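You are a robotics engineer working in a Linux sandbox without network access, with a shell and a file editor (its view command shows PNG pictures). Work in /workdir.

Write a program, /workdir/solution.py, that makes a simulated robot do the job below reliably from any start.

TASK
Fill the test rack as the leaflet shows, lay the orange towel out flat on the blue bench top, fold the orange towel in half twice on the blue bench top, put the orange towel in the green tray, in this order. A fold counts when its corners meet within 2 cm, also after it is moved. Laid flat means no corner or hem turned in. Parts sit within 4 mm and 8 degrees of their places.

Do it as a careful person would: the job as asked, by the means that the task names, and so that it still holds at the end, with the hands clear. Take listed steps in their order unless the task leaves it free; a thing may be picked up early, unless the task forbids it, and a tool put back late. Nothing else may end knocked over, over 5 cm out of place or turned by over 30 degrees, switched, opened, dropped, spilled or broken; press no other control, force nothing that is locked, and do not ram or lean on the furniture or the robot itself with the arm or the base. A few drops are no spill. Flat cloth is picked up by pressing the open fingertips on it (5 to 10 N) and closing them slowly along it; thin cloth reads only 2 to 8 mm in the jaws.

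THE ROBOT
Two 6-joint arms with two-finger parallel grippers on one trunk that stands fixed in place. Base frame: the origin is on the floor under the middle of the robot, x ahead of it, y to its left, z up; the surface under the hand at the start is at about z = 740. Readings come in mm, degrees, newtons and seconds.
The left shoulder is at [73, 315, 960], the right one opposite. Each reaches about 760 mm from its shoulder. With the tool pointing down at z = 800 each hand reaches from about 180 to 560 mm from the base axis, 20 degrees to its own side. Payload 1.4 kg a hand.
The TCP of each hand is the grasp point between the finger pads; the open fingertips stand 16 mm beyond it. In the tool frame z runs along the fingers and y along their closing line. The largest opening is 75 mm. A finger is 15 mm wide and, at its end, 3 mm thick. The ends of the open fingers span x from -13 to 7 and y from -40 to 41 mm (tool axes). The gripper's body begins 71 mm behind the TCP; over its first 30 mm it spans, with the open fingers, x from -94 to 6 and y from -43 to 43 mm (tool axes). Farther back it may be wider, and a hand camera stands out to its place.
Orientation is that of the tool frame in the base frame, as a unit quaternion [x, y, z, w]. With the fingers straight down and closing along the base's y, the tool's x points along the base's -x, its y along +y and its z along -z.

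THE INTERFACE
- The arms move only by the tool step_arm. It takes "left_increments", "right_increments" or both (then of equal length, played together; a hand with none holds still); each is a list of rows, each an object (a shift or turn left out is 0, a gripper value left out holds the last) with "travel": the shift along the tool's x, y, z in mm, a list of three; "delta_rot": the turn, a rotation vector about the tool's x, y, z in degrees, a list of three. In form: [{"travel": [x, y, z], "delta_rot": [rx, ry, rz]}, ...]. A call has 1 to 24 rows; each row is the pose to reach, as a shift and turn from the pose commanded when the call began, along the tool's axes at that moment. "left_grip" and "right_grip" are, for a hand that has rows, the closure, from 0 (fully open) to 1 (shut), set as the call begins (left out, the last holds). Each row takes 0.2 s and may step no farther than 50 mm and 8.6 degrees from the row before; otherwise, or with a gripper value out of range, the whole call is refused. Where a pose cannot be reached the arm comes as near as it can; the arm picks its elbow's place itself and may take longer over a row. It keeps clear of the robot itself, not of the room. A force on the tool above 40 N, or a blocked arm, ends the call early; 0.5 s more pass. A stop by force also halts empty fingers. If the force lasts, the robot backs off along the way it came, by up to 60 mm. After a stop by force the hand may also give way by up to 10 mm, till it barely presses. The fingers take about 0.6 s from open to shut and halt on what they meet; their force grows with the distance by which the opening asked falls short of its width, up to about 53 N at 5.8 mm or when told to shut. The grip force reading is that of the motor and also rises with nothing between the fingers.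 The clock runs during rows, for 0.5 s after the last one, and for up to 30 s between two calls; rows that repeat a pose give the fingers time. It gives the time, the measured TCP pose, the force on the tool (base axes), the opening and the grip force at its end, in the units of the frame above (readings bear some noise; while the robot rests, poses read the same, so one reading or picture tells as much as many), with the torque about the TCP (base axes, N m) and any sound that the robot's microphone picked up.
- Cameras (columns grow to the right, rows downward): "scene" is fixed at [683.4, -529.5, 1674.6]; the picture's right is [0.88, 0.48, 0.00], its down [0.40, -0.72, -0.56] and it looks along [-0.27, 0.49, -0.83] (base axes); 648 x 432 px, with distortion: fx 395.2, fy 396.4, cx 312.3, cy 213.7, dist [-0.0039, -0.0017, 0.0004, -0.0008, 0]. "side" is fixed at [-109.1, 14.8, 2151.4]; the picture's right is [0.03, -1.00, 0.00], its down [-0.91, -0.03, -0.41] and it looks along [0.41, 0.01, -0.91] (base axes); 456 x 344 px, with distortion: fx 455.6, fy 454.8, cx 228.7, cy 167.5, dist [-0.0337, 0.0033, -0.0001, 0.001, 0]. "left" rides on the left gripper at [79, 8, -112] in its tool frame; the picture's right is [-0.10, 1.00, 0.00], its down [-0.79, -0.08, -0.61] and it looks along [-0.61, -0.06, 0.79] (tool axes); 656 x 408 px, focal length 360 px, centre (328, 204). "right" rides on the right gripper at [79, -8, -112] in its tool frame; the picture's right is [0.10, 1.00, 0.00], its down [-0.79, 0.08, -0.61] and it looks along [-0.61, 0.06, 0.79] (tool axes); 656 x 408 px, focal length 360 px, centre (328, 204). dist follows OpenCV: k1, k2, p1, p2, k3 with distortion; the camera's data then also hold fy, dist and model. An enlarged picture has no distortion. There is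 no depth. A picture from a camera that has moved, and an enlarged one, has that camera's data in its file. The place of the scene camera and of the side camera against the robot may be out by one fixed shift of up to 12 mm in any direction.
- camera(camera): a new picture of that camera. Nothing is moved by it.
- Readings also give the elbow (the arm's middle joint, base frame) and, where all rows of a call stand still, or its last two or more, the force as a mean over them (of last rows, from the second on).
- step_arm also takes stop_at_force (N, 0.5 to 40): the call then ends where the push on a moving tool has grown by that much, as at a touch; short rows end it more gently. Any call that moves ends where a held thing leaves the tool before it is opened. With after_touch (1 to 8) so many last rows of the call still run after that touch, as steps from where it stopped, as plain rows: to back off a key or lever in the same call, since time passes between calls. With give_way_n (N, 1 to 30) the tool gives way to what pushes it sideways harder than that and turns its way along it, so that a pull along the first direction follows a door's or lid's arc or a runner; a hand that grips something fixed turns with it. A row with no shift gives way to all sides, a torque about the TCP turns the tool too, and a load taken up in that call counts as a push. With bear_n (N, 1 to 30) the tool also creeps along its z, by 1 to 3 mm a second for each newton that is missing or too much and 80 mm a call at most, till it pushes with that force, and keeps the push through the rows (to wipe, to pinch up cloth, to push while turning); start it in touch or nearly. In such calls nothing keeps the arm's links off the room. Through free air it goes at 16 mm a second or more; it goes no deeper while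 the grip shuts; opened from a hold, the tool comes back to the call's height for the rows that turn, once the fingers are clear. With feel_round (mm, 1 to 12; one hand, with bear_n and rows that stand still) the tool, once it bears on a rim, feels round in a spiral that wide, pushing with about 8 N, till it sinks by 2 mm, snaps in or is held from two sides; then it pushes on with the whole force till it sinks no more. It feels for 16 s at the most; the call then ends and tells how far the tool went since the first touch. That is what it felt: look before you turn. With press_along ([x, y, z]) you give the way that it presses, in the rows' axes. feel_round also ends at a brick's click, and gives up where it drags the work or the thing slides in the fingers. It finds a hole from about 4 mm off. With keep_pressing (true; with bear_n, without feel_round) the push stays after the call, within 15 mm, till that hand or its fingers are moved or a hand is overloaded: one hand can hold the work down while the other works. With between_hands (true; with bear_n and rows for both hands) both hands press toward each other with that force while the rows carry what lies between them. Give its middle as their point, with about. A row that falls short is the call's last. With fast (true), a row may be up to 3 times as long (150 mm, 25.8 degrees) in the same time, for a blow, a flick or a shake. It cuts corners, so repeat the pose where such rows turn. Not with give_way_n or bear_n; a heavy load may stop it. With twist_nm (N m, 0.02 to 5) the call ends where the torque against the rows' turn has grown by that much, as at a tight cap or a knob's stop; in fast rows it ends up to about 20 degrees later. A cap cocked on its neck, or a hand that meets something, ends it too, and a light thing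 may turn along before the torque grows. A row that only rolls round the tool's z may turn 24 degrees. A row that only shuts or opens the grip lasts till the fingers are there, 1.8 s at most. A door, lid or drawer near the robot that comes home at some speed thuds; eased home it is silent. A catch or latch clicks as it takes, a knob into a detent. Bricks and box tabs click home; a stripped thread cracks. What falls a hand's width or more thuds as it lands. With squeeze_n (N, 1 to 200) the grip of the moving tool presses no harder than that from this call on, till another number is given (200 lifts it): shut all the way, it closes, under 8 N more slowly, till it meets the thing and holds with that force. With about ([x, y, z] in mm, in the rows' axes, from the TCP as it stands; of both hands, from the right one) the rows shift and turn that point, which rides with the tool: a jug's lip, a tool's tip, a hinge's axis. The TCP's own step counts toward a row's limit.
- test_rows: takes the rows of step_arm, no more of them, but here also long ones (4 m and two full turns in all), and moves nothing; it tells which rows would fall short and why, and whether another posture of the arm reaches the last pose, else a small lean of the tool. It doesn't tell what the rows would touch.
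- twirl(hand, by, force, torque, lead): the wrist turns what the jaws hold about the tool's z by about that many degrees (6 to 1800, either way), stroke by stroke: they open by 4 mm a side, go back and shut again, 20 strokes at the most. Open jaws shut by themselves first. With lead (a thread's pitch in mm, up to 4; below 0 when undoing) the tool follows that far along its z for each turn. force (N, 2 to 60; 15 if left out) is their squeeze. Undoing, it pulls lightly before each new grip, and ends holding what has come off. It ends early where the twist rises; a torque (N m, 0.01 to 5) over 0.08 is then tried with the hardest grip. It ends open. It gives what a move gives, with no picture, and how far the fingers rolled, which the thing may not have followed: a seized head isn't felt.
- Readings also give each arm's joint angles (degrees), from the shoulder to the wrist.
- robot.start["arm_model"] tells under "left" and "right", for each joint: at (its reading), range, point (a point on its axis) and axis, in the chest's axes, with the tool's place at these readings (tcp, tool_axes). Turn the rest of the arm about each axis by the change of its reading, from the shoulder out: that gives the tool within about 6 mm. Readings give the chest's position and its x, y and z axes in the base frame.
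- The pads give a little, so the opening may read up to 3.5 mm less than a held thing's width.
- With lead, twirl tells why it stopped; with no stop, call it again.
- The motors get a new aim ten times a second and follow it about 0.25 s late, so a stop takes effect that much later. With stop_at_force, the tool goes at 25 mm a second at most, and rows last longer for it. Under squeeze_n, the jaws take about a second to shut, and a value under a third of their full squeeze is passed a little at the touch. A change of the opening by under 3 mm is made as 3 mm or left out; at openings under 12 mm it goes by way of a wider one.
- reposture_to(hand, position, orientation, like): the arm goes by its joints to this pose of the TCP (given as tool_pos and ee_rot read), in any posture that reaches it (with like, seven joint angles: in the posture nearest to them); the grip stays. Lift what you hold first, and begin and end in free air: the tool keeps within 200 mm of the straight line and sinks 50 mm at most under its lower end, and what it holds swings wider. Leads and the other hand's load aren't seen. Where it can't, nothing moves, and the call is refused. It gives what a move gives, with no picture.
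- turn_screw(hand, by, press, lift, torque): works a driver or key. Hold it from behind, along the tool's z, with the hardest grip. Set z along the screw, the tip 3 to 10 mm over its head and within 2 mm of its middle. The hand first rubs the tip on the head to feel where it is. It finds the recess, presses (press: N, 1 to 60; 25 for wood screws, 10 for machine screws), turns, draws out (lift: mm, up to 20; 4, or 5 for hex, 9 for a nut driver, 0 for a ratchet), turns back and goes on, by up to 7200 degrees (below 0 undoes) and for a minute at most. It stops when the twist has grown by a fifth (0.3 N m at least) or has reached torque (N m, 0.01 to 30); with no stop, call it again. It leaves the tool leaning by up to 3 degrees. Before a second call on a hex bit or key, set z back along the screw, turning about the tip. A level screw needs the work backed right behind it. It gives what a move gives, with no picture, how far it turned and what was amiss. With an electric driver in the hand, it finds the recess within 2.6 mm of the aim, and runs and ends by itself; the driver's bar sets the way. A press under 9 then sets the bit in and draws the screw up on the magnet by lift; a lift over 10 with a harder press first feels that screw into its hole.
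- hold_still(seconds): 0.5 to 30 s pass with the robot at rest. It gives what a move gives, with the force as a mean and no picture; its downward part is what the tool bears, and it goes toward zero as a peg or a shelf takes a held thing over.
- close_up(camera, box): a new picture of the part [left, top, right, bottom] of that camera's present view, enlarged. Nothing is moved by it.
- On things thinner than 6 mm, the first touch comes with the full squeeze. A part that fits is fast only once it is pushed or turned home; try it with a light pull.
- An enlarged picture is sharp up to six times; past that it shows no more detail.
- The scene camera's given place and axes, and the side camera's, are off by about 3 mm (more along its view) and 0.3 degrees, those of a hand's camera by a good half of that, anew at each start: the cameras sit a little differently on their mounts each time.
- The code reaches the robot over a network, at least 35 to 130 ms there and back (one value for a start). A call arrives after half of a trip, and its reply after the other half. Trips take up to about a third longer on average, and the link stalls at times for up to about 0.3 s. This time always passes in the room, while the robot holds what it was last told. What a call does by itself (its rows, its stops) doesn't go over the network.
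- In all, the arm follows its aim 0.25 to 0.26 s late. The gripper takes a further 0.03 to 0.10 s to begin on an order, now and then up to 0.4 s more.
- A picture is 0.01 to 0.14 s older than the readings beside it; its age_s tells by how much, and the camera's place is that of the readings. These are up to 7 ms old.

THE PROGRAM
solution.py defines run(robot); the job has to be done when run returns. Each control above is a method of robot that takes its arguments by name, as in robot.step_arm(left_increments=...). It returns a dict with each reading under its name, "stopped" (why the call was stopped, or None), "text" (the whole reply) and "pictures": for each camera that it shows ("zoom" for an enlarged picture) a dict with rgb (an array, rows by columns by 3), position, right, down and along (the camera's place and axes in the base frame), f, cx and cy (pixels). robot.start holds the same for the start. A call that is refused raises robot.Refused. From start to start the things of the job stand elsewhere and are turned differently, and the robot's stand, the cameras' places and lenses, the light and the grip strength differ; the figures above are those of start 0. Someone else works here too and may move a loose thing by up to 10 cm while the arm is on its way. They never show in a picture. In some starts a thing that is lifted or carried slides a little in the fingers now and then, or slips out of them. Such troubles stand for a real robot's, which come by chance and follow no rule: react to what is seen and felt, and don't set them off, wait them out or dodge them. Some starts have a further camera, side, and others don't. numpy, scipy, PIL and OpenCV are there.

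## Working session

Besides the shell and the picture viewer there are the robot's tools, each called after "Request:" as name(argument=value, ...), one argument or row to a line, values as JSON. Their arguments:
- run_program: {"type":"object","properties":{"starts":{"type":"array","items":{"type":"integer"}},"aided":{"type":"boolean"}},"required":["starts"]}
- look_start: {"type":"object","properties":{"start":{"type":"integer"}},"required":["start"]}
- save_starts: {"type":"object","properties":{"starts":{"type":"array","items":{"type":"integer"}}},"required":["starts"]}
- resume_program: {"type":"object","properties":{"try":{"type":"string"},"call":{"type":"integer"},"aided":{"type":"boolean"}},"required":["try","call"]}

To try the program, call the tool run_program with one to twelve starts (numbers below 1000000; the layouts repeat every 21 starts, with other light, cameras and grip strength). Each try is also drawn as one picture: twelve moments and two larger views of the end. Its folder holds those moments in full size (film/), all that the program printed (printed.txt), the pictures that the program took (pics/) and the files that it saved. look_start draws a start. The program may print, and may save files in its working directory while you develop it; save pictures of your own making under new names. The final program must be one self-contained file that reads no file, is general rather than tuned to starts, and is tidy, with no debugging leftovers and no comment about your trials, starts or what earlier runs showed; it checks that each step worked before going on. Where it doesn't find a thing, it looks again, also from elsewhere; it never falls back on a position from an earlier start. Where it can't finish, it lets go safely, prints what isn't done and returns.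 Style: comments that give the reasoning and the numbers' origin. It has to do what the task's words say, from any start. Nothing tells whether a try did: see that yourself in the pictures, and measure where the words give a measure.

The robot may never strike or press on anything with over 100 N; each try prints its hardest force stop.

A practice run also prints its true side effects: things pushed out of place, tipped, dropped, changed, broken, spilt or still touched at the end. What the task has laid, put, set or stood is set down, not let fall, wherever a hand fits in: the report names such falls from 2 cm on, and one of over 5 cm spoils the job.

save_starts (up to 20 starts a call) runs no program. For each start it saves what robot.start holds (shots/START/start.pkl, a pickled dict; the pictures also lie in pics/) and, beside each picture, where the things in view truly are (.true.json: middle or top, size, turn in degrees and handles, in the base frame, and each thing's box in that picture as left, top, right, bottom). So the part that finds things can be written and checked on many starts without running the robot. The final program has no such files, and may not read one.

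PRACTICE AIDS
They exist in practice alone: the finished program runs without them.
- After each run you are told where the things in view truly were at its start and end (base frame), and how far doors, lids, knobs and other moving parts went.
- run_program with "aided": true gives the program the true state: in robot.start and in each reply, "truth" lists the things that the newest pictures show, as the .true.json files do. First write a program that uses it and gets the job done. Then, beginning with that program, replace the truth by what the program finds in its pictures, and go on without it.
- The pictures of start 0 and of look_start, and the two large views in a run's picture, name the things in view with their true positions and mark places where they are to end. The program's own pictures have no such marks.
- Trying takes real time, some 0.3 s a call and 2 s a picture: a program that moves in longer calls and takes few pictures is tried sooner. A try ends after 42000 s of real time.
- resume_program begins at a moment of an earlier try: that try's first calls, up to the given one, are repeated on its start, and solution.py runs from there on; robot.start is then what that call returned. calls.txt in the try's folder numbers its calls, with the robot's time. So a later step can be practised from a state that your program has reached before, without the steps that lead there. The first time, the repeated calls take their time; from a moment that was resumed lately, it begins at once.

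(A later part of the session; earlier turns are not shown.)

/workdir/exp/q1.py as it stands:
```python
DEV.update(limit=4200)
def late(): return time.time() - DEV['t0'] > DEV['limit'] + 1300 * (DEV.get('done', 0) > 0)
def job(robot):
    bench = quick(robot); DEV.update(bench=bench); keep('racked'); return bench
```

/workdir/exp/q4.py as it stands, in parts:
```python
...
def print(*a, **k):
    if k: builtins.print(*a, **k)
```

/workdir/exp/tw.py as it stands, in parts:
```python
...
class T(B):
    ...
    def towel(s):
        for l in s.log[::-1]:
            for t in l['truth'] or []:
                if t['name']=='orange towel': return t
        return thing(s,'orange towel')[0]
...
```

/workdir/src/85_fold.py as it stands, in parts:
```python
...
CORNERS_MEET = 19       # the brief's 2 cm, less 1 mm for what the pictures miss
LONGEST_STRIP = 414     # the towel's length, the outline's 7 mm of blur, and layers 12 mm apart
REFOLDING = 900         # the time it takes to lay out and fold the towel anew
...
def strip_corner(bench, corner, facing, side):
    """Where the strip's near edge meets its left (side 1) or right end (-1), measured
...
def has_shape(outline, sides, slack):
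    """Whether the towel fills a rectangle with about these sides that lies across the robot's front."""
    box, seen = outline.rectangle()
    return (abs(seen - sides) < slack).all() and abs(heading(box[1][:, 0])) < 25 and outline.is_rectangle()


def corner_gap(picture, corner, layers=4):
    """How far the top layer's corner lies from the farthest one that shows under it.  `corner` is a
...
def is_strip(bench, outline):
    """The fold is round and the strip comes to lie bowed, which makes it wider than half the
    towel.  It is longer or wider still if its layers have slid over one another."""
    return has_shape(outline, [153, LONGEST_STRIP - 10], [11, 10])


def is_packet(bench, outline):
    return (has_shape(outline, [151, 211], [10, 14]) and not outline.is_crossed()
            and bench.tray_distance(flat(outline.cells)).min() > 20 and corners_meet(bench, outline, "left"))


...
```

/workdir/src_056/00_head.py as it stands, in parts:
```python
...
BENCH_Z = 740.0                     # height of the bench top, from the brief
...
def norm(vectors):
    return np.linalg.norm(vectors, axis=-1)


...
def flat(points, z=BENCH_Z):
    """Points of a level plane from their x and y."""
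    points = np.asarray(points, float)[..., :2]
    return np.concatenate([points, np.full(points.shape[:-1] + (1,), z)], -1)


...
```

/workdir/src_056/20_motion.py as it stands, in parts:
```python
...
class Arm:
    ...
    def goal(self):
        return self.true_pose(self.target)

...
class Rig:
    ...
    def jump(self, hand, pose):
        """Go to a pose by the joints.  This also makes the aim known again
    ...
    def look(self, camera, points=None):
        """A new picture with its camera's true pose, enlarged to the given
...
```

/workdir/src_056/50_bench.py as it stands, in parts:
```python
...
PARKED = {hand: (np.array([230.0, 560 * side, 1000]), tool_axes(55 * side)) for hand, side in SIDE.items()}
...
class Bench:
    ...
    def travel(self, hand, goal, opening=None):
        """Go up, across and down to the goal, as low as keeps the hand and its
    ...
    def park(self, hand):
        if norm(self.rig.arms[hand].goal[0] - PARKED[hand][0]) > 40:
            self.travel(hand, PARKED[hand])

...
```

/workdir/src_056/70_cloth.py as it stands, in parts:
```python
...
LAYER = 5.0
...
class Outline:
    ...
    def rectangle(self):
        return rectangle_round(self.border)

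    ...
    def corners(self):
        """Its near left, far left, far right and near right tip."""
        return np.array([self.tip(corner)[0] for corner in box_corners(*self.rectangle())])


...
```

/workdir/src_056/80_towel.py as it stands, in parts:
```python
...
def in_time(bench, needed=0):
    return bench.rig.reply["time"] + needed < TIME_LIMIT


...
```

```bash
cd /workdir; cat build.sh; ls src; grep -n "def is_strip" -A32 src/85_fold.py; grep -n "def park" -A28 src/50_bench.py; grep -n "def go_to_view" -A28 src/50_bench.py; grep -n "TIME_LIMIT\|REFOLDING" src/*.py
```

```text
#!/bin/bash
# build.sh [exp files...] : dev build; build.sh final : final program
cd /workdir
if [ "$1" = final ]; then cat src/*.py | grep -v '# DEV$' > solution.py
else (cat src/*.py | sed 's/^def run(robot)/def main(robot)/'; cat exp/dev.py "$@") > solution.py; fi
python3 -m py_compile solution.py && wc -l solution.py
00_head.py
10_vision.py
20_motion.py
30_calibrate.py
40_items.py
50_bench.py
60_rack.py
70_cloth.py
80_towel.py
85_fold.py
90_run.py
273:def is_strip(bench, outline):
274-    """The fold is round and the strip comes to lie bowed, which makes it wider than half the
275-    towel.  It is longer or wider still if its layers have slid over one another."""
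276-    return has_shape(outline, [153, LONGEST_STRIP - 10], [11, 10])
277-
278-
279-def is_packet(bench, outline):
280-    return (has_shape(outline, [151, 211], [10, 14]) and not outline.is_crossed()
281-            and bench.tray_distance(flat(outline.cells)).min() > 20 and corners_meet(bench, outline, "left"))
282-
283-
284-def is_in_tray(bench, outline):
285-    """The second fold stands higher than the rest, so it seems to lie up to 20 mm farther out than it does."""
286-    inside = abs(placed(inverse(bench.tray[0]), flat(outline.border))[:, :2] + [0, 10]) < TRAY_HALF + [4, 10]
287-    return has_shape(outline, [156, 218], [15, 19]) and inside.all() and corners_meet(bench, outline, "right")
288-
300:    def park(self, hand):
301-        if norm(self.rig.arms[hand].goal[0] - PARKED[hand][0]) > 40:
302-            self.travel(hand, PARKED[hand])
303-
304-    # -- getting ready
305-
306-    def find_rack(self):
307-        """Look for the rack with the fixed cameras, then with the hands."""
308-        def pictures():
309-            yield from map(self.rig.look, self.rig.fixed)
310-            for hand in ("right", "left"):
311-                self.park(OTHER[hand])
312-                points = grid((200, 560), (-20, 520), 30).reshape(-1, 2) * [1, SIDE[hand]]
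313-                yield from self.scan(hand, flat(points, RACK_TOP), 600, 35, 6)
314-
315-        for picture in pictures():
316-            _, rack = match_rack(picture, (180, 700), (-650, 650), range(0, 360, 12), 5)
317-            closer = self.rig.look(picture.camera, placed(rack, RACK_CORNERS * 2))
318-            for turned in (0, 180):     # from afar its two ends look much alike
319-                guess = rack[0], rot_z(turned) @ rack[1]
320-                score, guess = match_rack(closer, *(rack[0][:2, None] + [-30, 30]),
321-                                          heading(guess[1][:, 0]) + np.arange(-9, 10, 3), 2.5)
322-                if score > 0.6:
323-                    return guess
324-        raise Trouble("the rack is nowhere to be seen")
325-
326-    def get_ready(self):
327-        """Find the rack, calibrate on it and map the bench."""
328-        rig = self.rig
125:    def go_to_view(self, hand, scores):
126-        """Go to the best of the hand's viewpoints that is clear; returns its number."""
127-        places, axes = viewpoints(hand)
128-        for best in np.argsort(-scores)[:min(400, (scores > 0).sum())]:
129-            pose = places[best], axes[best]
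130-            if self.rig.arms[hand].reaches(pose, 2) and self.room(hand, pose) > 35:
131-                try:
132-                    self.travel(hand, pose, MAX_OPENING)
133-                    return best
134-                except Trouble as trouble:
135-                    # If the way there has led out of the joints' range, the next one starts from the side.
136-                    if "out of reach" not in str(trouble) or self.rig.arms[hand].held is not None:
137-                        raise
138-                    self.rig.jump(hand, PARKED[hand])
139-        return None
140-
141-    def scan(self, hand, points, farthest, flattest, count):
142-        """Pictures from up to `count` viewpoints that between them show the points."""
143-        seen, wanted = self.views(hand, points, farthest, flattest), np.ones(len(points))
144-        for _ in range(count):
145-            distance = norm(viewpoints(hand)[0] - self.rig.arms[hand].goal[0])
146-            best = self.go_to_view(hand, seen @ wanted - 1.5 - distance / 100)
147-            if best is None:
148-                return
149-            yield self.rig.look(hand)
150-            wanted[seen[best]] *= 0.15      # a thing at the picture's border may have been missed
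151-
152-    def survey(self, hand, done):
153-        """Look over the part of the bench within the hand's reach, view by
src/80_towel.py:4:TIME_LIMIT = 7200.0     # eight times what the job takes if nothing goes wrong
src/80_towel.py:9:    return bench.rig.reply["time"] + needed < TIME_LIMIT
src/85_fold.py:5:REFOLDING = 900         # the time it takes to lay out and fold the towel anew
src/85_fold.py:267:    if gap >= CORNERS_MEET and not in_time(bench, REFOLDING):
```

```bash
cd /workdir; diff -r src src_056; cat src/85_fold.py | sed -n 1,400p
```

```text
diff -r src/85_fold.py src_056/85_fold.py
228,230c228,230
< def corner_gap(picture, corner, layers=4):
<     """How far the top layer's corner lies from the farthest one that shows under it.  `corner` is a
<     pose there, with the cloth along x and against y; the top layer ends at the first dark hem."""
---
> def corner_gap(picture, corner):
>     """How far the top layer's corner lies from the farthest one that shows under it.  `corner` is
>     the pose of the packet's near left corner; the top layer ends at the first dark hem."""
233,234c233,234
<     def orange(layer):
<         pixels = picture.project(placed(corner, flat(plan, (layer + 0.5) * LAYER)))
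---
>     def orange(layers):
>         pixels = picture.project(placed(corner, flat(plan, layers * LAYER)))
237c237
<     pixels, cloth = orange(layers)
---
>     pixels, cloth = orange(4.5)
244c244
<     under = plan[ndimage.binary_erosion(largest_patch(orange(layers / 2)[1]), iterations=2)]
---
>     under = plan[ndimage.binary_erosion(largest_patch(orange(2.5)[1]), iterations=2)]
# ------------------------------------------------------------------ folding

CORNERS_MEET = 19       # the brief's 2 cm, less 1 mm for what the pictures miss
LONGEST_STRIP = 414     # the towel's length, the outline's 7 mm of blur, and layers 12 mm apart
REFOLDING = 900         # the time it takes to lay out and fold the towel anew


def steady_poses(bench, hand, *stations):
    """Poses for a pinch and for the stations after it, each a spot and the way the hand is
    turned.  All have the same least lean that reaches them: a change would twist the towel."""
    arm = bench.rig.arms[hand]
    for lean in range(0, 45, 2):
        poses = [touching(spot, turned @ tool_axes(0, lean)) for spot, turned in stations]
        needed = poses + [shifted(poses[0], -give(hand, poses[0], PRESS) * UP), look_from(poses[0])]
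        if all(arm.reaches(pose, 1.5) for pose in needed):
            return poses
    raise Trouble(f"the {hand} hand can't reach the towel where it lies")


def check_unmoved(shift):
    if norm(shift) > 25:
        raise Trouble("the towel is not where it was seen")


def hem_spot(outline, first, second):
    """The spot 22 mm inside the middle of a short hem, which may be bowed, and the turn
    that faces the towel.  The hem's corners are near two points, given clockwise.
    The spot lies 3 mm into the far half: as the lower layer, it has the longer way round."""
    first, second = outline.tip(first)[0], outline.tip(second)[0]
    along, middle = unit(second - first), (first + second) / 2 + [3, 0]
    inward = along[::-1] * [1, -1]
    hem = outline.border[norm(outline.border - middle) < 60]
    if not len(hem):
        raise Trouble("the towel's hem is not straight")
    hem = hem[abs((hem - middle) @ along).argmin()]
    say("hem", first, second, "bow", round((hem - middle) @ inward), "true", np.int32(tw()["own_corners"]).tolist())  # DEV
    return flat(middle + ((hem - middle) @ inward + 22) * inward, BENCH_Z + LAYER), rot_z(heading(inward))


def fold_lengthwise(bench, place, outline):
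    """Lift the flat towel by the middles of its short hems and lay it down with the fold
    ahead.  Its own weight brings the corners together.  The strip is laid far enough to
    the left for the left hand to reach its right end."""
    spots, poses, ends = {}, {}, {}
    bench.askew = 8 if bench.too_askew else 17
    for hand, corners in zip(SIDE, outline.corners().reshape(2, 2, 2)):
        view = look_at_spot(bench, hand, *steady_poses(bench, hand, hem_spot(outline, *corners)))
        spot, facing = hem_spot(view, *corners)
        check_unmoved(spot - hem_spot(outline, *corners)[0])
        # Pinched askew, the upper layer comes to lie some 5 mm to the left.  In the second fold the lower
        # layer is the outer one, whose way is longer by pi layers, 19 mm; this shares that between its ends.
        spots[hand] = spot, rot_z(bench.askew) @ facing
    gap = norm(spots["left"][0] - spots["right"][0]) + 4
    for hand, side in SIDE.items():
        end = flat([place[0] + 20, max(place[1], 95) + side * gap / 2], BENCH_Z + 20)
        poses[hand], ends[hand] = steady_poses(bench, hand, spots[hand], (end, rot_z(-90 * side)))
    if len(pinch(bench, poses, 56)) < 2:
        raise Trouble("the hands do not catch the towel's hems")
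    # Where the strip bends onto the bench, the inner layer is pushed out by the bend's angle times its
    # thickness, 10 mm for a right angle.  With the fingers pointing back, that angle is smaller.
    hang(bench, ends, X, 135, 190, tilt=45, step=20)
    say("TILT", 1, 45, bench.askew, [round(np.degrees(np.arcsin(-arm.goal[1][0, 2]))) for arm in bench.rig.arms.values()])  # DEV
    draw_out(bench, ends, X, 135, 190, tilt=45)
    let_go(bench, list(SIDE), 56)
    outline = look_over(bench, 2)
    bench.too_askew = outline.rectangle()[1][1] >= LONGEST_STRIP    # with one side up, it shifts three times as far
    return outline


def arch(start, end, parts):
    """Stations of the left hand on a half ellipse, 120 mm high.  That is lower than the
    half strip is long, so the other half is never lifted."""
    return [{"left": shifted(blend(start, end, (1 - np.cos(angle)) / 2), 120 * np.sin(angle) * UP)}
            for angle in np.pi * parts]


def strip_corner(bench, corner, facing, side):
    """Where the strip's near edge meets its left (side 1) or right end (-1), measured
    from close by.  The layers lie a little apart; the outermost edges count."""
    view = look_at_spot(bench, "left", *steady_poses(bench, "left", (corner + facing @ [10, -10 * side, 0], facing)), 3)
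    tip = flat(view.tip(corner[:2])[0], corner[2])
    check_unmoved(tip - corner)
    close = (flat(view.border, corner[2]) - tip)[norm(view.border - tip[:2]) < 25] @ facing
    seen = tip + facing @ [close[:, 0].min() + 1, side * ((side * close[:, 1]).max() - 1), 0]
    say("corner", corner[:2], seen[:2], "true", np.int32(tw()["own_corners"]).tolist(), *pairs())  # DEV
    return seen


def over_strip(corner, facing, short, height, inset=70):
    """A spot over the strip, so far short of a corner, on its middle line unless another inset is given."""
    return flat(corner + facing @ [inset, -short, 0], BENCH_Z + height)


def brush_open(bench, corner, facing, strokes):
    """Turn the rolled end over with shut fingers.  Each stroke has its inset and height."""
    for inset, height in strokes:
        first, *rest = ({"left": pose} for pose in steady_poses(bench, "left", *(
            (over_strip(corner, facing, short, z, inset), facing) for short, z in ((161, 80), (158, height), (60, height), (30, 80)))))
        if norm(first["left"][0] - bench.rig.arms["left"].goal[0]) > 200:
            bench.travel("left", first["left"], 0)
        carry(bench, first, free=False, left_grip=1)
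        carry(bench, *rest, step=15, free=False)
        say("brushed", *stack())  # DEV
    return look_over(bench, 4)


def landing(bench):
    """How far short of the lying end the turned end is let go.  Its corners come to lie 79 mm
    beyond the fingers, or 83 if the first fold was pinched less askew (measured in pictures).
    The farther the right hand has to lean out to the tray, the more the upper half slides
    back on the way there, so it gets a lead; and more of it after it has slid too far."""
    reach = norm(bench.tray[0][0][:2] - shoulder("right")[:2])
    return np.interp(bench.askew, (8, 17), (83, 79)) - np.interp(reach, (400, 510), (0, 4)) - 3 * bench.moved


def fold_across(bench, place, outline):
    """Turn the strip's right end over onto its left end, like a page.

    The hand stays upright, so the end arrives rolled back under the fingers.  It is set
    down short, where the new fold still stands in a loop, and drawn on until that is taut.
    Then it is brushed open."""
    rig = bench.rig
    lying, turning = flat(outline.corners()[[0, 3]], BENCH_Z + 2 * LAYER)
    facing = rot_z(heading(lying - turning) - 90)
    lying, turning = strip_corner(bench, lying, facing, 1), strip_corner(bench, turning, facing, -1)
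    facing = rot_z(heading(lying - turning) - 90)
    # The pleat in the jaws draws the strip along by about 25 mm.
    start, end, _ = steady_poses(bench, "left", *((spot, facing) for spot in (
        over_strip(turning, facing, -44, 2 * LAYER), over_strip(lying, facing, 141, 44), over_strip(lying, facing, 60, 30))))
    if not pinch(bench, {"left": start}, 56, 9) or rig.arms["left"].width < THICK:
        raise Trouble("the left hand does not catch both layers")
    carry(bench, *arch(start, end, np.linspace(0.05, 0.6, 11)), step=30, free=False)
    # Turned a little, the camera sees where the lying end has got to.  If its
    # corner is out of the picture, the tip that shows is a point of the same hem.
    top = rig.arms["left"].goal
    carry(bench, {"left": touching(fingertips_of(top), rot_z(20) @ top[1])}, free=False)
    drawn = (flat(Outline(bench, 3).add(rig.look("left"), in_the_open=True).tip(lying[:2])[0]) - lying) @ facing
    note("top")  # DEV
    lying = lying + facing @ np.clip(drawn, [-12, -40, 0], [-2, -5, 0])
    say("lying", drawn[:2], lying[:2], "true", np.int32(tw()["own_corners"]).tolist())  # DEV

    def over(short, height):
        return {"left": touching(over_strip(lying, facing, short, height, 71), end[1])}

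    carry(bench, *arch(start, over(116, 44)["left"], np.linspace(0.6, 1, 9)), step=30, free=False)
    beyond = landing(bench)
    carry(bench, over(beyond + 16, 38), over(beyond, 35), step=15, free=False)
    check_pinch(rig, ["left"])
    rig.grip(["left"], MAX_OPENING, 2, squeeze_n=200)
    carry(bench, over(beyond, 80), free=False)
    snap("hook")  # DEV
    DEV["lying"] = lying  # DEV
    # The four layers are 24 mm high, the rolled end 40 to 48 mm.  Strokes that press on
    # the layers may drag the whole packet, so they come second, as does one for the corner.
    outline = brush_open(bench, lying, facing, [(67, 27)])
    for strokes in ([(67, 24)], [(30, 23)], [(67, 21)]):
        say("crossed", outline.is_crossed())  # DEV
        if not (outline.is_crossed() and outline.is_rectangle()):
            break
        outline = brush_open(bench, flat(box_corners(*outline.rectangle())[0]), outline.rectangle()[0][1], strokes)
    return outline


# Opening and tilt of the right hand as one finger pins the packet, 21 mm up, while the
# other slides along the bench and under the fold; last, the jaws shut on the four layers.
SCOOP = (60, 20), (48, 26), (38, 34), (29, 46), (8, 46)
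# The fingertips' way in the tray's frame, and the hand's tilt: in line early, so that the packet
# trails straight; over the rim; on until its tail has dropped in; and down with the fold.
INTO_TRAY = (295, 34, 0), (215, 38, 0), (150, 80, 0), (80, 80, 0), (0, 56, 0), (-78, 36, 0), (-68, 28, 46)


def move_packet(bench, place, outline):
    """Take the packet by its second fold and draw it over the rim into the tray.

    A plain pinch would draw the layers over one another, and so would letting them hang.
    So the hand scoops, and then stands upright: the lowest layer, outermost in the bend,
    is then the only taut one, and the others ride on it."""
    if not see_tray(bench):
        raise Trouble("the tray is not to be seen")
    rig, tray, box = bench.rig, bench.tray[0], outline.rectangle()[0]

    def stations(view):
        local = placed(inverse(box), flat(view.border))
        pin = placed(box, [0, local[abs(local[:, 0]) < 12, 1].min(initial=0) + 38, 21])
        turns = [box[1] @ rot_x(tilt) for _, tilt in SCOOP]
        return [(pin - opening / 2 * turned[:, 1], turned) for (opening, _), turned in zip(SCOOP, turns)]

    seen = stations(look_at_spot(bench, "right", *steady_poses(bench, "right", stations(outline)[0]), 2))
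    check_unmoved((seen[0][0] - stations(outline)[0][0]) / 2)     # from afar, the high fold seems farther out
    say("pin", stations(outline)[0][0], seen[0][0], "in tray frame", placed(inverse(tray), seen[-1][0]))  # DEV
    way = [(placed(tray, [0, y, z]), tray[1] @ rot_x(tilt)) for y, z, tilt in INTO_TRAY]
    poses = steady_poses(bench, "right", *seen, way[-1])
    scoop, upright = poses[:len(SCOOP)], way[-1][1].T @ poses[-1][1]
    press(bench, {"right": scoop[0]}, 4, right_grip=1 - SCOOP[0][0] / MAX_OPENING)
    # The sliding finger would jam if it still bore on the bench when it lies flatter.
    sunk = rig.arms["right"].goal[0] - scoop[0][0]
    for pose, (opening, _), part in zip(scoop[1:], SCOOP[1:], (0.9, 0.7, 0.4)):
        carry(bench, {"right": shifted(pose, part * sunk)}, free=False, right_grip=1 - opening / MAX_OPENING)
        say("tips", [np.int32(placed(rig.arms["right"].pose, FINGER_END + [0, s * opening / 2, 0]) - flat(seen[-1][0])).tolist() for s in (-1, 1)], rig.arms["right"].force)  # DEV
    snap("scooped")  # DEV
    carry(bench, {"right": scoop[-1]}, free=False, right_grip=1, squeeze_n=45)
    rig.grip(["right"], 0, 3)
    snap("shut")  # DEV
    check_pinch(rig, ["right"])
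    DEV["mid"] = tray[0] + [0, 100, 60]  # DEV
    way = [(flat(seen[-1][0], BENCH_Z + 34) + 6 * box[1][:, 1], box[1])] + way
    way = [{"right": touching(spot, turned @ upright)} for spot, turned in way]
    carry(bench, way[0], step=25, free=False)
    say("upright", np.int32(np.degrees(np.arcsin(rig.arms["right"].goal[1][:2, 2]))), np.int32(np.degrees(np.arcsin(way[0]["right"][1][:2, 2]))))  # DEV
    carry(bench, *way[1:3], step=25, free=False)
    snap("drawn")  # DEV
    carry(bench, *way[3:5], step=25, free=False)
    snap("rim")  # DEV
    carry(bench, *way[5:], step=25, free=False)
    snap("laid")  # DEV
    let_go(bench, ["right"], 45)
    bench.moved = True
    see_tray(bench)
    return look_over(bench, 6)


def has_shape(outline, sides, slack):
    """Whether the towel fills a rectangle with about these sides that lies across the robot's front."""
    box, seen = outline.rectangle()
    return (abs(seen - sides) < slack).all() and abs(heading(box[1][:, 0])) < 25 and outline.is_rectangle()


def corner_gap(picture, corner, layers=4):
    """How far the top layer's corner lies from the farthest one that shows under it.  `corner` is a
    pose there, with the cloth along x and against y; the top layer ends at the first dark hem."""
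    plan = grid((-25, 125), (-150, 25), 1)

    def orange(layer):
        pixels = picture.project(placed(corner, flat(plan, (layer + 0.5) * LAYER)))
        return pixels, sample(picture.colours["orange"], pixels) > 0.5

    pixels, cloth = orange(layers)
    pieces = ndimage.label(ndimage.distance_transform_edt(cloth & ~dark_lines(picture, pixels, 11)) > 3)[0]
    middle = pieces[(plan[..., 0] > 60) & (plan[..., 1] < -80)]
    if not middle.any():
        return np.inf
    top = plan[pieces == np.bincount(middle[middle > 0]).argmax()]
    top = top[(top @ [-1, 1]).argmax()] + [-1, 1]       # the hem's line hides its very tip
    under = plan[ndimage.binary_erosion(largest_patch(orange(layers / 2)[1]), iterations=2)]
    DEV["top"] = top  # DEV
    return max(norm(under[(under @ way).argmax()] - top) for way in ([-2, 1], [-1, 1], [-1, 2]))


def corners_meet(bench, outline, hand):
    """Look at the packet's four corners from close by and from outside, where the hems show, but
    steeply, as their heights are not known.  Without the time to fold it anew, it is taken as it is."""
    box, sides = outline.rectangle()
    corner = flat(box_corners(box, sides)[0]), box[1]
    for lean, yaw in itertools.product((-8, 0, 10, 20, 28), (-45, -20, -70)):
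        pose = look_from(touching(corner[0], tool_axes(yaw, lean)))
        if bench.rig.arms[hand].reaches(pose, 2) and bench.room(hand, pose) > 10:
            break
    else:
        print("The folded towel's corners can't be seen from close by.")
        return True
    bench.travel(hand, pose, MAX_OPENING)
    gap = corner_gap(bench.rig.look(hand), corner)
    note("gap", corner=corner)  # DEV
    say("GAP", hand, yaw, lean, round(gap, 1), *stack())  # DEV
    bench.park(hand)
    print(f"The folded towel's corners lie {gap:.0f} mm apart.")
    if gap >= CORNERS_MEET and not in_time(bench, REFOLDING):
        print("Not done: bringing them within 2 cm.  There is no time to fold it anew.")
        return True
    return gap < CORNERS_MEET


def is_strip(bench, outline):
    """The fold is round and the strip comes to lie bowed, which makes it wider than half the
    towel.  It is longer or wider still if its layers have slid over one another."""
    return has_shape(outline, [153, LONGEST_STRIP - 10], [11, 10])


def is_packet(bench, outline):
    return (has_shape(outline, [151, 211], [10, 14]) and not outline.is_crossed()
            and bench.tray_distance(flat(outline.cells)).min() > 20 and corners_meet(bench, outline, "left"))


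def is_in_tray(bench, outline):
    """The second fold stands higher than the rest, so it seems to lie up to 20 mm farther out than it does."""
    inside = abs(placed(inverse(bench.tray[0]), flat(outline.border))[:, :2] + [0, 10]) < TRAY_HALF + [4, 10]
    return has_shape(outline, [156, 218], [15, 19]) and inside.all() and corners_meet(bench, outline, "right")
```

```bash
cd /workdir; python3 - <<'E'
p='src/85_fold.py'; s=open(p).read()
old=s[s.index('def is_strip(bench, outline):'):s.index('def is_packet(bench, outline):')]
new='''def is_strip(bench, outline):
    """The fold is round and the strip comes to lie bowed, which makes it wider than half the
    towel.  It is longer or wider still if its layers have slid over one another.  The second
    fold hides the corners of its right end, so these are measured now, while they can be redone."""
    if not has_shape(outline, [153, LONGEST_STRIP - 10], [11, 10]):
        return False
    facing = outline.rectangle()[0][1]
    corner = strip_corner(bench, flat(outline.corners()[3], BENCH_Z + 2 * LAYER), facing, -1)
    gap = corner_gap(bench.rig.look("left"), (flat(corner), facing * [1, -1, 1]), 2)
    bench.park("left")
    print(f"The first fold's corners lie {gap:.0f} mm apart.")
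    return gap < CORNERS_MEET - 2 or not in_time(bench, REFOLDING)     # the second fold adds a little


'''
s=s.replace(old,new); open(p,'w').write(s)
p='src/50_bench.py'; s=open(p).read()
old='''        if norm(self.rig.arms[hand].goal[0] - PARKED[hand][0]) > 40:
            self.travel(hand, PARKED[hand])
'''
new='''        if norm(self.rig.arms[hand].goal[0] - PARKED[hand][0]) > 40:
            try:
                self.travel(hand, PARKED[hand])
            except Trouble as trouble:
                self.jump_aside(hand, trouble)

    def jump_aside(self, hand, trouble):
        """An empty hand whose straight way has led out of the joints' range goes aside by its joints."""
        if "out of reach" not in str(trouble) or self.rig.arms[hand].held is not None:
            raise trouble
        self.rig.jump(hand, PARKED[hand])
'''
assert old in s; s=s.replace(old,new)
old='''                    # If the way there has led out of the joints' range, the next one starts from the side.
                    if "out of reach" not in str(trouble) or self.rig.arms[hand].held is not None:
                        raise
                    self.rig.jump(hand, PARKED[hand])
'''
assert old in s; s=s.replace(old,'''                    self.jump_aside(hand, trouble)
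''')
open(p,'w').write(s)
E
cat src/90_run.py; grep -n "in_time" src/*.py; grep -n "def jump" -A25 src/20_motion.py; grep -n "def travel" -A45 src/50_bench.py; sed -n 1,12p src/80_towel.py
```

```text
# ------------------------------------------------------------------ the job

# Each step with its check; a step starts from the towel's outline and returns the new one.
TOWEL_STEPS = [("laying the towel flat", spread_towel, lambda bench, outline: lies_flat(outline)),
               ("the first fold", fold_lengthwise, is_strip),
               ("the second fold", fold_across, is_packet),
               ("putting the towel in the tray", move_packet, is_in_tray)]


def do_towel(bench, undone):
    """Go through the towel's steps.  One that fails is repeated if the towel still
    lies as it did before; otherwise the towel is laid out anew."""
    see_tray(bench)
    place, outline = work_place(bench), None
    say("place", place)  # DEV
    done = repeats = 0
    while done < len(TOWEL_STEPS):
        undone[:] = [name for name, _, _ in TOWEL_STEPS[done:]]
        if not done and not in_time(bench):
            raise Trouble("the time is up")
        try:
            if outline is None:
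                outline = look_over(bench, 2 ** max(done - 1, 0))
                if done and not TOWEL_STEPS[done - 1][2](bench, outline):
                    done = repeats = 0
            name, step, check = TOWEL_STEPS[done]
            DEV.update(mid=place + 60 * UP, **choose(done))  # DEV
            say("STEP", name)  # DEV
            outline = step(bench, place, outline)
            report_step(bench, outline, done, place)  # DEV
            if not check(bench, outline):
                raise Trouble(f"{name} has not worked; it covers {outline.rectangle()[1].round()} mm")
            print(f"Done after {bench.rig.reply['time']:.0f} s: {name}.")
            done, repeats = done + 1, 0
        except Trouble as trouble:
            print(f"Trying again: {trouble}.")
            say("TROUBLE", trouble)  # DEV
            put_down(bench, place)
            outline, repeats = None, repeats + 1
            if repeats > 3 and not done:
                raise
            if repeats > 3:
                done = repeats = 0
    undone.clear()


def run(robot):
    bench, undone = Bench(Rig(robot)), ["filling the rack"] + [name for name, _, _ in TOWEL_STEPS]
    DEV.update(rig=bench.rig, t0=time.time(), bench=bench)  # DEV
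    try:
        try:
            bench.get_ready()
        except Trouble as trouble:
            print(f"Trying again: {trouble}.")
            bench.get_ready()
        say("rack", bench.rack[0], *[arm.errors for arm in bench.rig.arms.values()])  # DEV
        fill_rack(bench)
        undone.pop(0)
        keep("racked")  # DEV
        do_towel(bench, undone)
        undone.append("checking the rack")
        bench.review_rack()
        if len(bench.racked) < len(STEPS):
            fill_rack(bench)
        undone.clear()
    except Trouble as trouble:
        print(f"Giving up: {trouble}.  Not done: {', '.join(undone)}.")
        say("GIVE UP", trouble)  # DEV
        if undone[0] in (name for name, _, _ in TOWEL_STEPS):
            put_down(bench, work_place(bench))
        with contextlib.suppress(Trouble):
            free_hands(bench)
    for hand in SIDE:
        with contextlib.suppress(Trouble):
            bench.park(hand)
    say("END", undone)  # DEV
    return bench  # DEV
src/80_towel.py:8:def in_time(bench, needed=0):
src/80_towel.py:218:    while in_time(bench):
src/85_fold.py:267:    if gap >= CORNERS_MEET and not in_time(bench, REFOLDING):
src/85_fold.py:284:    return gap < CORNERS_MEET - 2 or not in_time(bench, REFOLDING)     # the second fold adds a little
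src/90_run.py:19:        if not done and not in_time(bench):
135:    def jump(self, hand, pose):
136-        """Go to a pose by the joints.  This also makes the aim known again
137-        after a call that has changed it by itself."""
138-        arm = self.arms[hand]
139-        arm.rebase()
140-        aim = arm.lead(arm.reading_for(pose))
141-        q, side = joints_for(hand, aim).tolist(), SIDE[hand]
142-        self.order(self.robot.reposture_to, hand=hand, position=aim[0].tolist(),
143-                   orientation=Rotation.from_matrix(aim[1]).as_quat().tolist(),
144-                   like=[-side * q[0], q[1], 0, q[2], q[3], 90 + side * q[4], side * q[5]])
145-        arm.aim, arm.astray = aim, False
146-
147-    def play(self, paths, free=True, **options):
148-        """Take the hands along their lists of poses, all in the same time.
149-        `free` says that they touch nothing on the way."""
150-        count = max(len(path) for path in paths.values())
151-        arms = [self.arms[hand] for hand in paths]
152-        rows = [[arm.aim for arm in arms]]
153-        for k in range(count):
154-            aims = [arm.lead(arm.reading_for(path[min(k, len(path) - 1)]))
155-                    for arm, path in zip(arms, paths.values())]
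156-            pairs = list(zip(rows[-1], aims))
157-            parts = int(max(max(norm(b[0] - a[0]) / ROW_TRAVEL,
158-                                norm(turn_of(b[1] @ a[1].T)) / ROW_TURN) for a, b in pairs)) + 1
159-            rows += [[blend(a, b, (n + 1) / parts) for a, b in pairs] for n in range(parts)]
160-        before = [arm.read for arm in arms]
264:    def travel(self, hand, goal, opening=None):
265-        """Go up, across and down to the goal, as low as keeps the hand and its
266-        item well clear of things; what slips out then has not far to fall."""
267-        arm = self.rig.arms[hand]
268-        start, width = arm.goal, round(max(arm.width, opening or 0))
269-        heap = BENCH_Z + 80 * ndimage.binary_dilation(self.towel & self.top, iterations=3) if self.blue.any() else None
270-
271-        load = [] if arm.held is None else [placed(arm.held.pose, arm.held.kind.parts[0])]
272-
273-        def room(pose):
274-            points = placed(pose, np.concatenate(load + [hand_points(width)]))
275-            above = np.inf if heap is None else (points[:, 2] - heap[cell_of(points)]).min() + 8
276-            return min(self.room(hand, pose, width), self.distance(points), above)
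277-
278-        best = -np.inf, None
279-        for floor in np.arange(min(start[0][2], goal[0][2]), 1031, 15):
280-            ends = [(at_height(point, max(point[2], floor)), axes) for point, axes in (start, goal)]
281-            across = [ends[0]] + swing(hand, *ends)
282-            dense = [blend(a, b, part) for a, b in zip(across, across[1:]) for part in (0.33, 0.67, 1)]
283-            least = min(map(room, dense)) if all(arm.reaches(pose, -4) for pose in across) else -1
284-            if least > best[0] + 1:
285-                best = least, across
286-            if least > 20:
287-                break
288-        path = [start]
289-        for pose in best[1] + [goal]:
290-            if norm(pose[0] - path[-1][0]) + norm(turn_of(pose[1] @ path[-1][1].T)) > 0.01:
291-                path += line(path[-1], pose, 48)
292-        grip = {} if opening is None else {f"{hand}_grip": 1 - opening / MAX_OPENING}
293-        self.rig.play({hand: eased(path)[1:] if len(path) > 1 else path}, not arm.astray, **grip)
294-        if arm.astray:
295-            self.rig.jump(hand, goal)
296-
297-    def park(self, hand):
298-        if norm(self.rig.arms[hand].goal[0] - PARKED[hand][0]) > 40:
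299-            try:
300-                self.travel(hand, PARKED[hand])
301-            except Trouble as trouble:
302-                self.jump_aside(hand, trouble)
303-
304-    def jump_aside(self, hand, trouble):
305-        """An empty hand whose straight way has led out of the joints' range goes aside by its joints."""
306-        if "out of reach" not in str(trouble) or self.rig.arms[hand].held is not None:
307-            raise trouble
308-        self.rig.jump(hand, PARKED[hand])
309-
# ---------------------------------------------------------- spreading it out

X, Y = np.eye(3)[:2]
TIME_LIMIT = 7200.0     # eight times what the job takes if nothing goes wrong
THICK = 6.5     # one layer reads up to 5.5 mm in the jaws, two 7 or more


def in_time(bench, needed=0):
    return bench.rig.reply["time"] + needed < TIME_LIMIT


def work_place(bench):
```

```bash
cd /workdir; ./build.sh exp/t6.py exp/q1.py; cd tools; time timeout 100 python3 c12.py 13 | tail -5
```

```text
2771 solution.py
           ~~~~~^^^^^^^^^^^^^^^^
  File "/workdir/solution.py", line 2549, in is_strip
    gap = corner_gap(bench.rig.look("left"), (flat(corner), facing * [1, -1, 1]), 2)
TypeError: <lambda>() takes 2 positional arguments but 3 were given

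real	0m7.241s
user	0m7.059s
sys	0m0.371s
```

```bash
cd /workdir; grep -n "corner_gap" tools/c12.py exp/t6.py exp/q1.py exp/dev.py; sed -i -E 's/(corner_gap[^l]*lambda )[a-z_]+, ?[a-z_]+:/\1*a:/' tools/c12.py; grep -n "corner_gap" tools/c12.py; cd tools; timeout 100 python3 c12.py 13 | tail -7; cd ..; ./build.sh final; cp solution.py final_057.py; cp -r src src_057; grep -nE "DEV|say\(|note\(|snap\(" solution.py; sed -i -E 's/^TIME_LIMIT = 7200.0 .*/TIME_LIMIT = 1450.0     # after this, the towel is not laid out again/; s/^REFOLDING = 900 .*/REFOLDING = 400         # the time it takes to lay out the towel anew/' solution.py; diff solution.py final_057.py; python3 -m pyflakes solution.py 2>&1 | head
```

```text
tools/c12.py:18:    S.stack=S.pairs=lambda:[]; S.corner_gap=lambda p,c:10; S.keep=S.report=S.report_step=lambda *a,**k:None
18:    S.stack=S.pairs=lambda:[]; S.corner_gap=lambda *a:10; S.keep=S.report=S.report_step=lambda *a,**k:None
   drawn [([428, 65, 777], 4, 0)] 305 [147, 48] 359
   rim [([428, -69, 819], 0, 0)] 402 [147, 59] 361
   laid [([428, -217, 767], 46, 0)] 523 [147, 17] 367
   GAP right -45 -8 10
The folded towel's corners lie 10 mm apart.
Done after 386 s: putting the towel in the tray.
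  DONE 386
2559 solution.py
1985c1985
< TIME_LIMIT = 1450.0     # after this, the towel is not laid out again
---
> TIME_LIMIT = 7200.0     # eight times what the job takes if nothing goes wrong
2223c2223
< REFOLDING = 400         # the time it takes to lay out the towel anew
---
> REFOLDING = 900         # the time it takes to lay out and fold the towel anew
python3.13: No module named pyflakes
```

Request:
run_program(
  starts=[1036,1037,1038,1039],
  aided=false,
)

```text
start 1036: the program crashed; ended at 1020 s after 487 calls; force stops 0; side effects: none; picture: runs/057_start1036/film.png
truly, at the start (base frame, mm): acidity test bottle middle [392.0, 423.0, 776.0], turned -3.0 degrees; sample vial middle [344.0, 184.0, 770.0], turned -156.0 degrees; ammonia test bottle middle [473.0, 205.0, 776.0], turned -54.0 degrees; sample vial middle [558.0, 615.0, 770.0], turned -9.0 degrees; nitrite test bottle middle [386.0, 126.0, 776.0], turned -167.0 degrees; sample vial middle [523.0, 502.0, 770.0], turned 45.0 degrees; sample cup middle [355.0, 370.0, 765.0], turned 155.0 degrees; orange towel middle [573.0, 321.0, 762.0], its own corners [[575.0, 358.0, 743.0], [651.0, 258.0, 743.0], [594.0, 215.0, 750.0], [477.0, 400.0, 743.0]], 30% lying open; blue bench top top [665.0, 40.0, 740.0], turned -90.0 degrees; green tray top [580.0, -300.0, 744.0], turned -90.0 degrees; test rack middle [395.0, -280.0, 754.0], turned -90.0 degrees
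truly, at the end (base frame, mm): acidity test bottle middle [416.0, -212.0, 782.0], turned -34.0 degrees; sample vial middle [372.0, -211.0, 776.0], turned -180.0 degrees; ammonia test bottle middle [416.0, -255.0, 782.0], turned -159.0 degrees; sample vial middle [372.0, -299.0, 776.0], turned 0.0 degrees; nitrite test bottle middle [416.0, -299.0, 782.0], turned 89.0 degrees; sample vial middle [372.0, -256.0, 776.0], turned -91.0 degrees; sample cup middle [394.0, -348.0, 771.0], turned 48.0 degrees; orange towel middle [547.0, 49.0, 743.0], its own corners [[475.0, -174.0, 747.0], [361.0, 203.0, 743.0], [622.0, 280.0, 743.0], [663.0, -84.0, 743.0]], 96% lying open; blue bench top top [665.0, 40.0, 740.0], turned -90.0 degrees; green tray top [580.0, -300.0, 744.0], turned -90.0 degrees; towel tray middle [580.0, -300.0, 755.0], turned -90.0 degrees; test kit leaflet middle [838.0, -14.0, 873.0], turned -96.0 degrees; test rack middle [395.0, -280.0, 754.0], turned -90.0 degrees
Trying again: the cup is no longer where it was seen.
Trying again: the cup is no longer where it was seen.
Trying again: the hem that lies open ends at neither hand.
Trying again: the hem that lies open ends at neither hand.
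Trying again: the towel's corner is not where it was.
Traceback (most recent call last):
  File "solution.py", line 2545, in run
    do_towel(bench, undone)
    ~~~~~~~~^^^^^^^^^^^^^^^
  File "solution.py", line 2519, in do_towel
    outline = step(bench, place, outline)
  File "solution.py", line 2195, in spread_towel
    smooth(bench, place, outline)
    ~~~~~~^^^^^^^^^^^^^^^^^^^^^^^
  File "solution.py", line 2159, in smooth
    smooth_hem(bench, outline, hem, np.stack([[x, x], sides], 1))
    ~~~~~~~~~~^^^^^^^^^^^^^^^^^^^^^^^^^^^^^^^^^^^^^^^^^^^^^^^^^^^
  File "solution.py", line 2135, in smooth_hem
    near, inward = view.tip(near)
                   ~~~~~~~~^^^^^^
  File "solution.py", line 1650, in tip
    tip = min(self.tips(), key=lambda tip: norm(tip - near), default=None)
              ~~~~~~~~~^^
  File "solution.py", line 1644, in tips
    covered = np.where(self.sure, self.covered, 1)
                                  ^^^^^^^^^^^^
AttributeError: 'Outline' object has no attribute 'covered'

start 1037: the program ran to its end; ended at 875 s after 424 calls; force stops 0; side effects: none; picture: runs/057_start1037/film.png
truly, at the start (base frame, mm): acidity test bottle middle [499.0, 165.0, 776.0], turned -43.0 degrees; sample vial middle [479.0, 270.0, 770.0], turned -167.0 degrees; ammonia test bottle middle [425.0, 250.0, 776.0], turned 99.0 degrees; sample vial middle [388.0, 361.0, 770.0], turned -110.0 degrees; nitrite test bottle middle [464.0, 405.0, 776.0], turned -126.0 degrees; sample vial middle [349.0, 227.0, 770.0], turned -14.0 degrees; sample cup middle [438.0, 125.0, 765.0], turned 31.0 degrees; orange towel middle [647.0, 346.0, 761.0], its own corners [[647.0, 380.0, 743.0], [723.0, 279.0, 743.0], [654.0, 245.0, 773.0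], [550.0, 420.0, 743.0]], 28% lying open; blue bench top top [665.0, 40.0, 740.0], turned -90.0 degrees; green tray top [580.0, -300.0, 744.0], turned -90.0 degrees; test rack middle [395.0, -280.0, 754.0], turned -90.0 degrees
truly, at the end (base frame, mm): acidity test bottle middle [418.0, -212.0, 782.0], turned -28.0 degrees; sample vial middle [372.0, -256.0, 776.0], turned -180.0 degrees; ammonia test bottle middle [417.0, -255.0, 782.0], turned -49.0 degrees; sample vial middle [373.0, -300.0, 776.0], turned -180.0 degrees; nitrite test bottle middle [417.0, -299.0, 782.0], turned 129.0 degrees; sample vial middle [373.0, -212.0, 776.0], turned -91.0 degrees; sample cup middle [394.0, -347.0, 771.0], turned -75.0 degrees; orange towel middle [572.0, -304.0, 756.0], its own corners [[504.0, -218.0, 747.0], [500.0, -222.0, 765.0], [497.0, -207.0, 757.0], [499.0, -215.0, 752.0]], 27% lying open; blue bench top top [665.0, 40.0, 740.0], turned -90.0 degrees; green tray top [580.0, -300.0, 744.0], turned -90.0 degrees; test rack middle [395.0, -280.0, 754.0], turned -90.0 degrees
Done after 682 s: laying the towel flat.
The first fold's corners lie 8 mm apart.
Done after 754 s: the first fold.
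The folded towel's corners lie 15 mm apart.
Done after 814 s: the second fold.
The folded towel's corners lie 15 mm apart.
Done after 869 s: putting the towel in the tray.

start 1038: the program ran to its end; ended at 1519 s after 691 calls; force stops 0; side effects: none; picture: runs/057_start1038/film.png
truly, at the start (base frame, mm): acidity test bottle middle [422.0, 537.0, 776.0], turned -66.0 degrees; sample vial middle [350.0, 457.0, 770.0], turned -60.0 degrees; ammonia test bottle middle [505.0, 534.0, 776.0], turned -121.0 degrees; sample vial middle [348.0, 148.0, 770.0], turned 41.0 degrees; nitrite test bottle middle [523.0, 188.0, 776.0], turned -74.0 degrees; sample vial middle [451.0, 277.0, 770.0], turned -173.0 degrees; sample cup middle [385.0, 285.0, 765.0], turned 109.0 degrees; orange towel middle [598.0, 319.0, 761.0], its own corners [[591.0, 348.0, 742.0], [681.0, 266.0, 744.0], [616.0, 220.0, 774.0], [487.0, 381.0, 743.0]], 28% lying open; blue bench top top [665.0, 40.0, 740.0], turned -90.0 degrees; green tray top [580.0, -300.0, 744.0], turned -90.0 degrees; test rack middle [395.0, -280.0, 754.0], turned -90.0 degrees
truly, at the end (base frame, mm): acidity test bottle middle [417.0, -212.0, 782.0], turned -171.0 degrees; sample vial middle [372.0, -299.0, 776.0], turned -90.0 degrees; ammonia test bottle middle [416.0, -256.0, 782.0], turned 59.0 degrees; sample vial middle [373.0, -212.0, 776.0], turned 0.0 degrees; nitrite test bottle middle [416.0, -300.0, 782.0], turned -180.0 degrees; sample vial middle [372.0, -256.0, 776.0], turned 90.0 degrees; sample cup middle [394.0, -348.0, 771.0], turned 3.0 degrees; orange towel middle [352.0, 354.0, 757.0], its own corners [[329.0, 268.0, 743.0], [244.0, 392.0, 685.0], [390.0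, 311.0, 743.0], [397.0, 191.0, 751.0]], 29% lying open; blue bench top top [665.0, 40.0, 740.0], turned -90.0 degrees; green tray top [580.0, -300.0, 744.0], turned -90.0 degrees; test rack middle [395.0, -280.0, 754.0], turned -90.0 degrees
Trying again: the hem that lies open ends at neither hand.
Trying again: the towel has not unfolded as it hung.
Trying again: the towel has not unfolded as it hung.
Trying again: the towel does not come to lie flat.
Giving up: the time is up.  Not done: laying the towel flat, the first fold, the second fold, putting the towel in the tray.

start 1039: the program ran to its end; ended at 929 s after 447 calls; force stops 0; side effects: none; picture: runs/057_start1039/film.png
truly, at the start (base frame, mm): acidity test bottle middle [225.0, 126.0, 776.0], turned -117.0 degrees; sample vial middle [259.0, 460.0, 770.0], turned 159.0 degrees; ammonia test bottle middle [340.0, 409.0, 776.0], turned -32.0 degrees; sample vial middle [253.0, 317.0, 770.0], turned 8.0 degrees; nitrite test bottle middle [441.0, 515.0, 776.0], turned 59.0 degrees; sample vial middle [461.0, 207.0, 770.0], turned 161.0 degrees; sample cup middle [351.0, 296.0, 765.0], turned 107.0 degrees; orange towel middle [511.0, 342.0, 761.0], its own corners [[515.0, 373.0, 743.0], [585.0, 258.0, 743.0], [536.0, 230.0, 759.0], [428.0, 428.0, 743.0]], 29% lying open; blue bench top top [565.0, 40.0, 740.0], turned -90.0 degrees; green tray top [480.0, -300.0, 744.0], turned -90.0 degrees; test rack middle [295.0, -280.0, 754.0], turned -90.0 degrees; towel tray middle [480.0, -300.0, 755.0], turned -90.0 degrees
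truly, at the end (base frame, mm): sample vial middle [272.0, -299.0, 776.0], turned 90.0 degrees; ammonia test bottle middle [316.0, -254.0, 782.0], turned -122.0 degrees; sample vial middle [272.0, -255.0, 776.0], turned -90.0 degrees; nitrite test bottle middle [316.0, -299.0, 782.0], turned -46.0 degrees; sample vial middle [272.0, -212.0, 776.0], turned 90.0 degrees; sample cup middle [294.0, -348.0, 771.0], turned 0.0 degrees; orange towel middle [469.0, -313.0, 756.0], its own corners [[412.0, -223.0, 747.0], [394.0, -232.0, 764.0], [399.0, -215.0, 757.0], [406.0, -217.0, 752.0]], 27% lying open; blue bench top top [565.0, 40.0, 740.0], turned -90.0 degrees; green tray top [480.0, -300.0, 744.0], turned -90.0 degrees; test rack middle [295.0, -280.0, 754.0], turned -90.0 degrees; towel tray middle [480.0, -300.0, 755.0], turned -90.0 degrees
Done after 727 s: laying the towel flat.
The first fold's corners lie 4 mm apart.
Done after 800 s: the first fold.
The folded towel's corners lie 19 mm apart.
Done after 862 s: the second fold.
The folded towel's corners lie 18 mm apart.
Done after 922 s: putting the towel in the tray.
```

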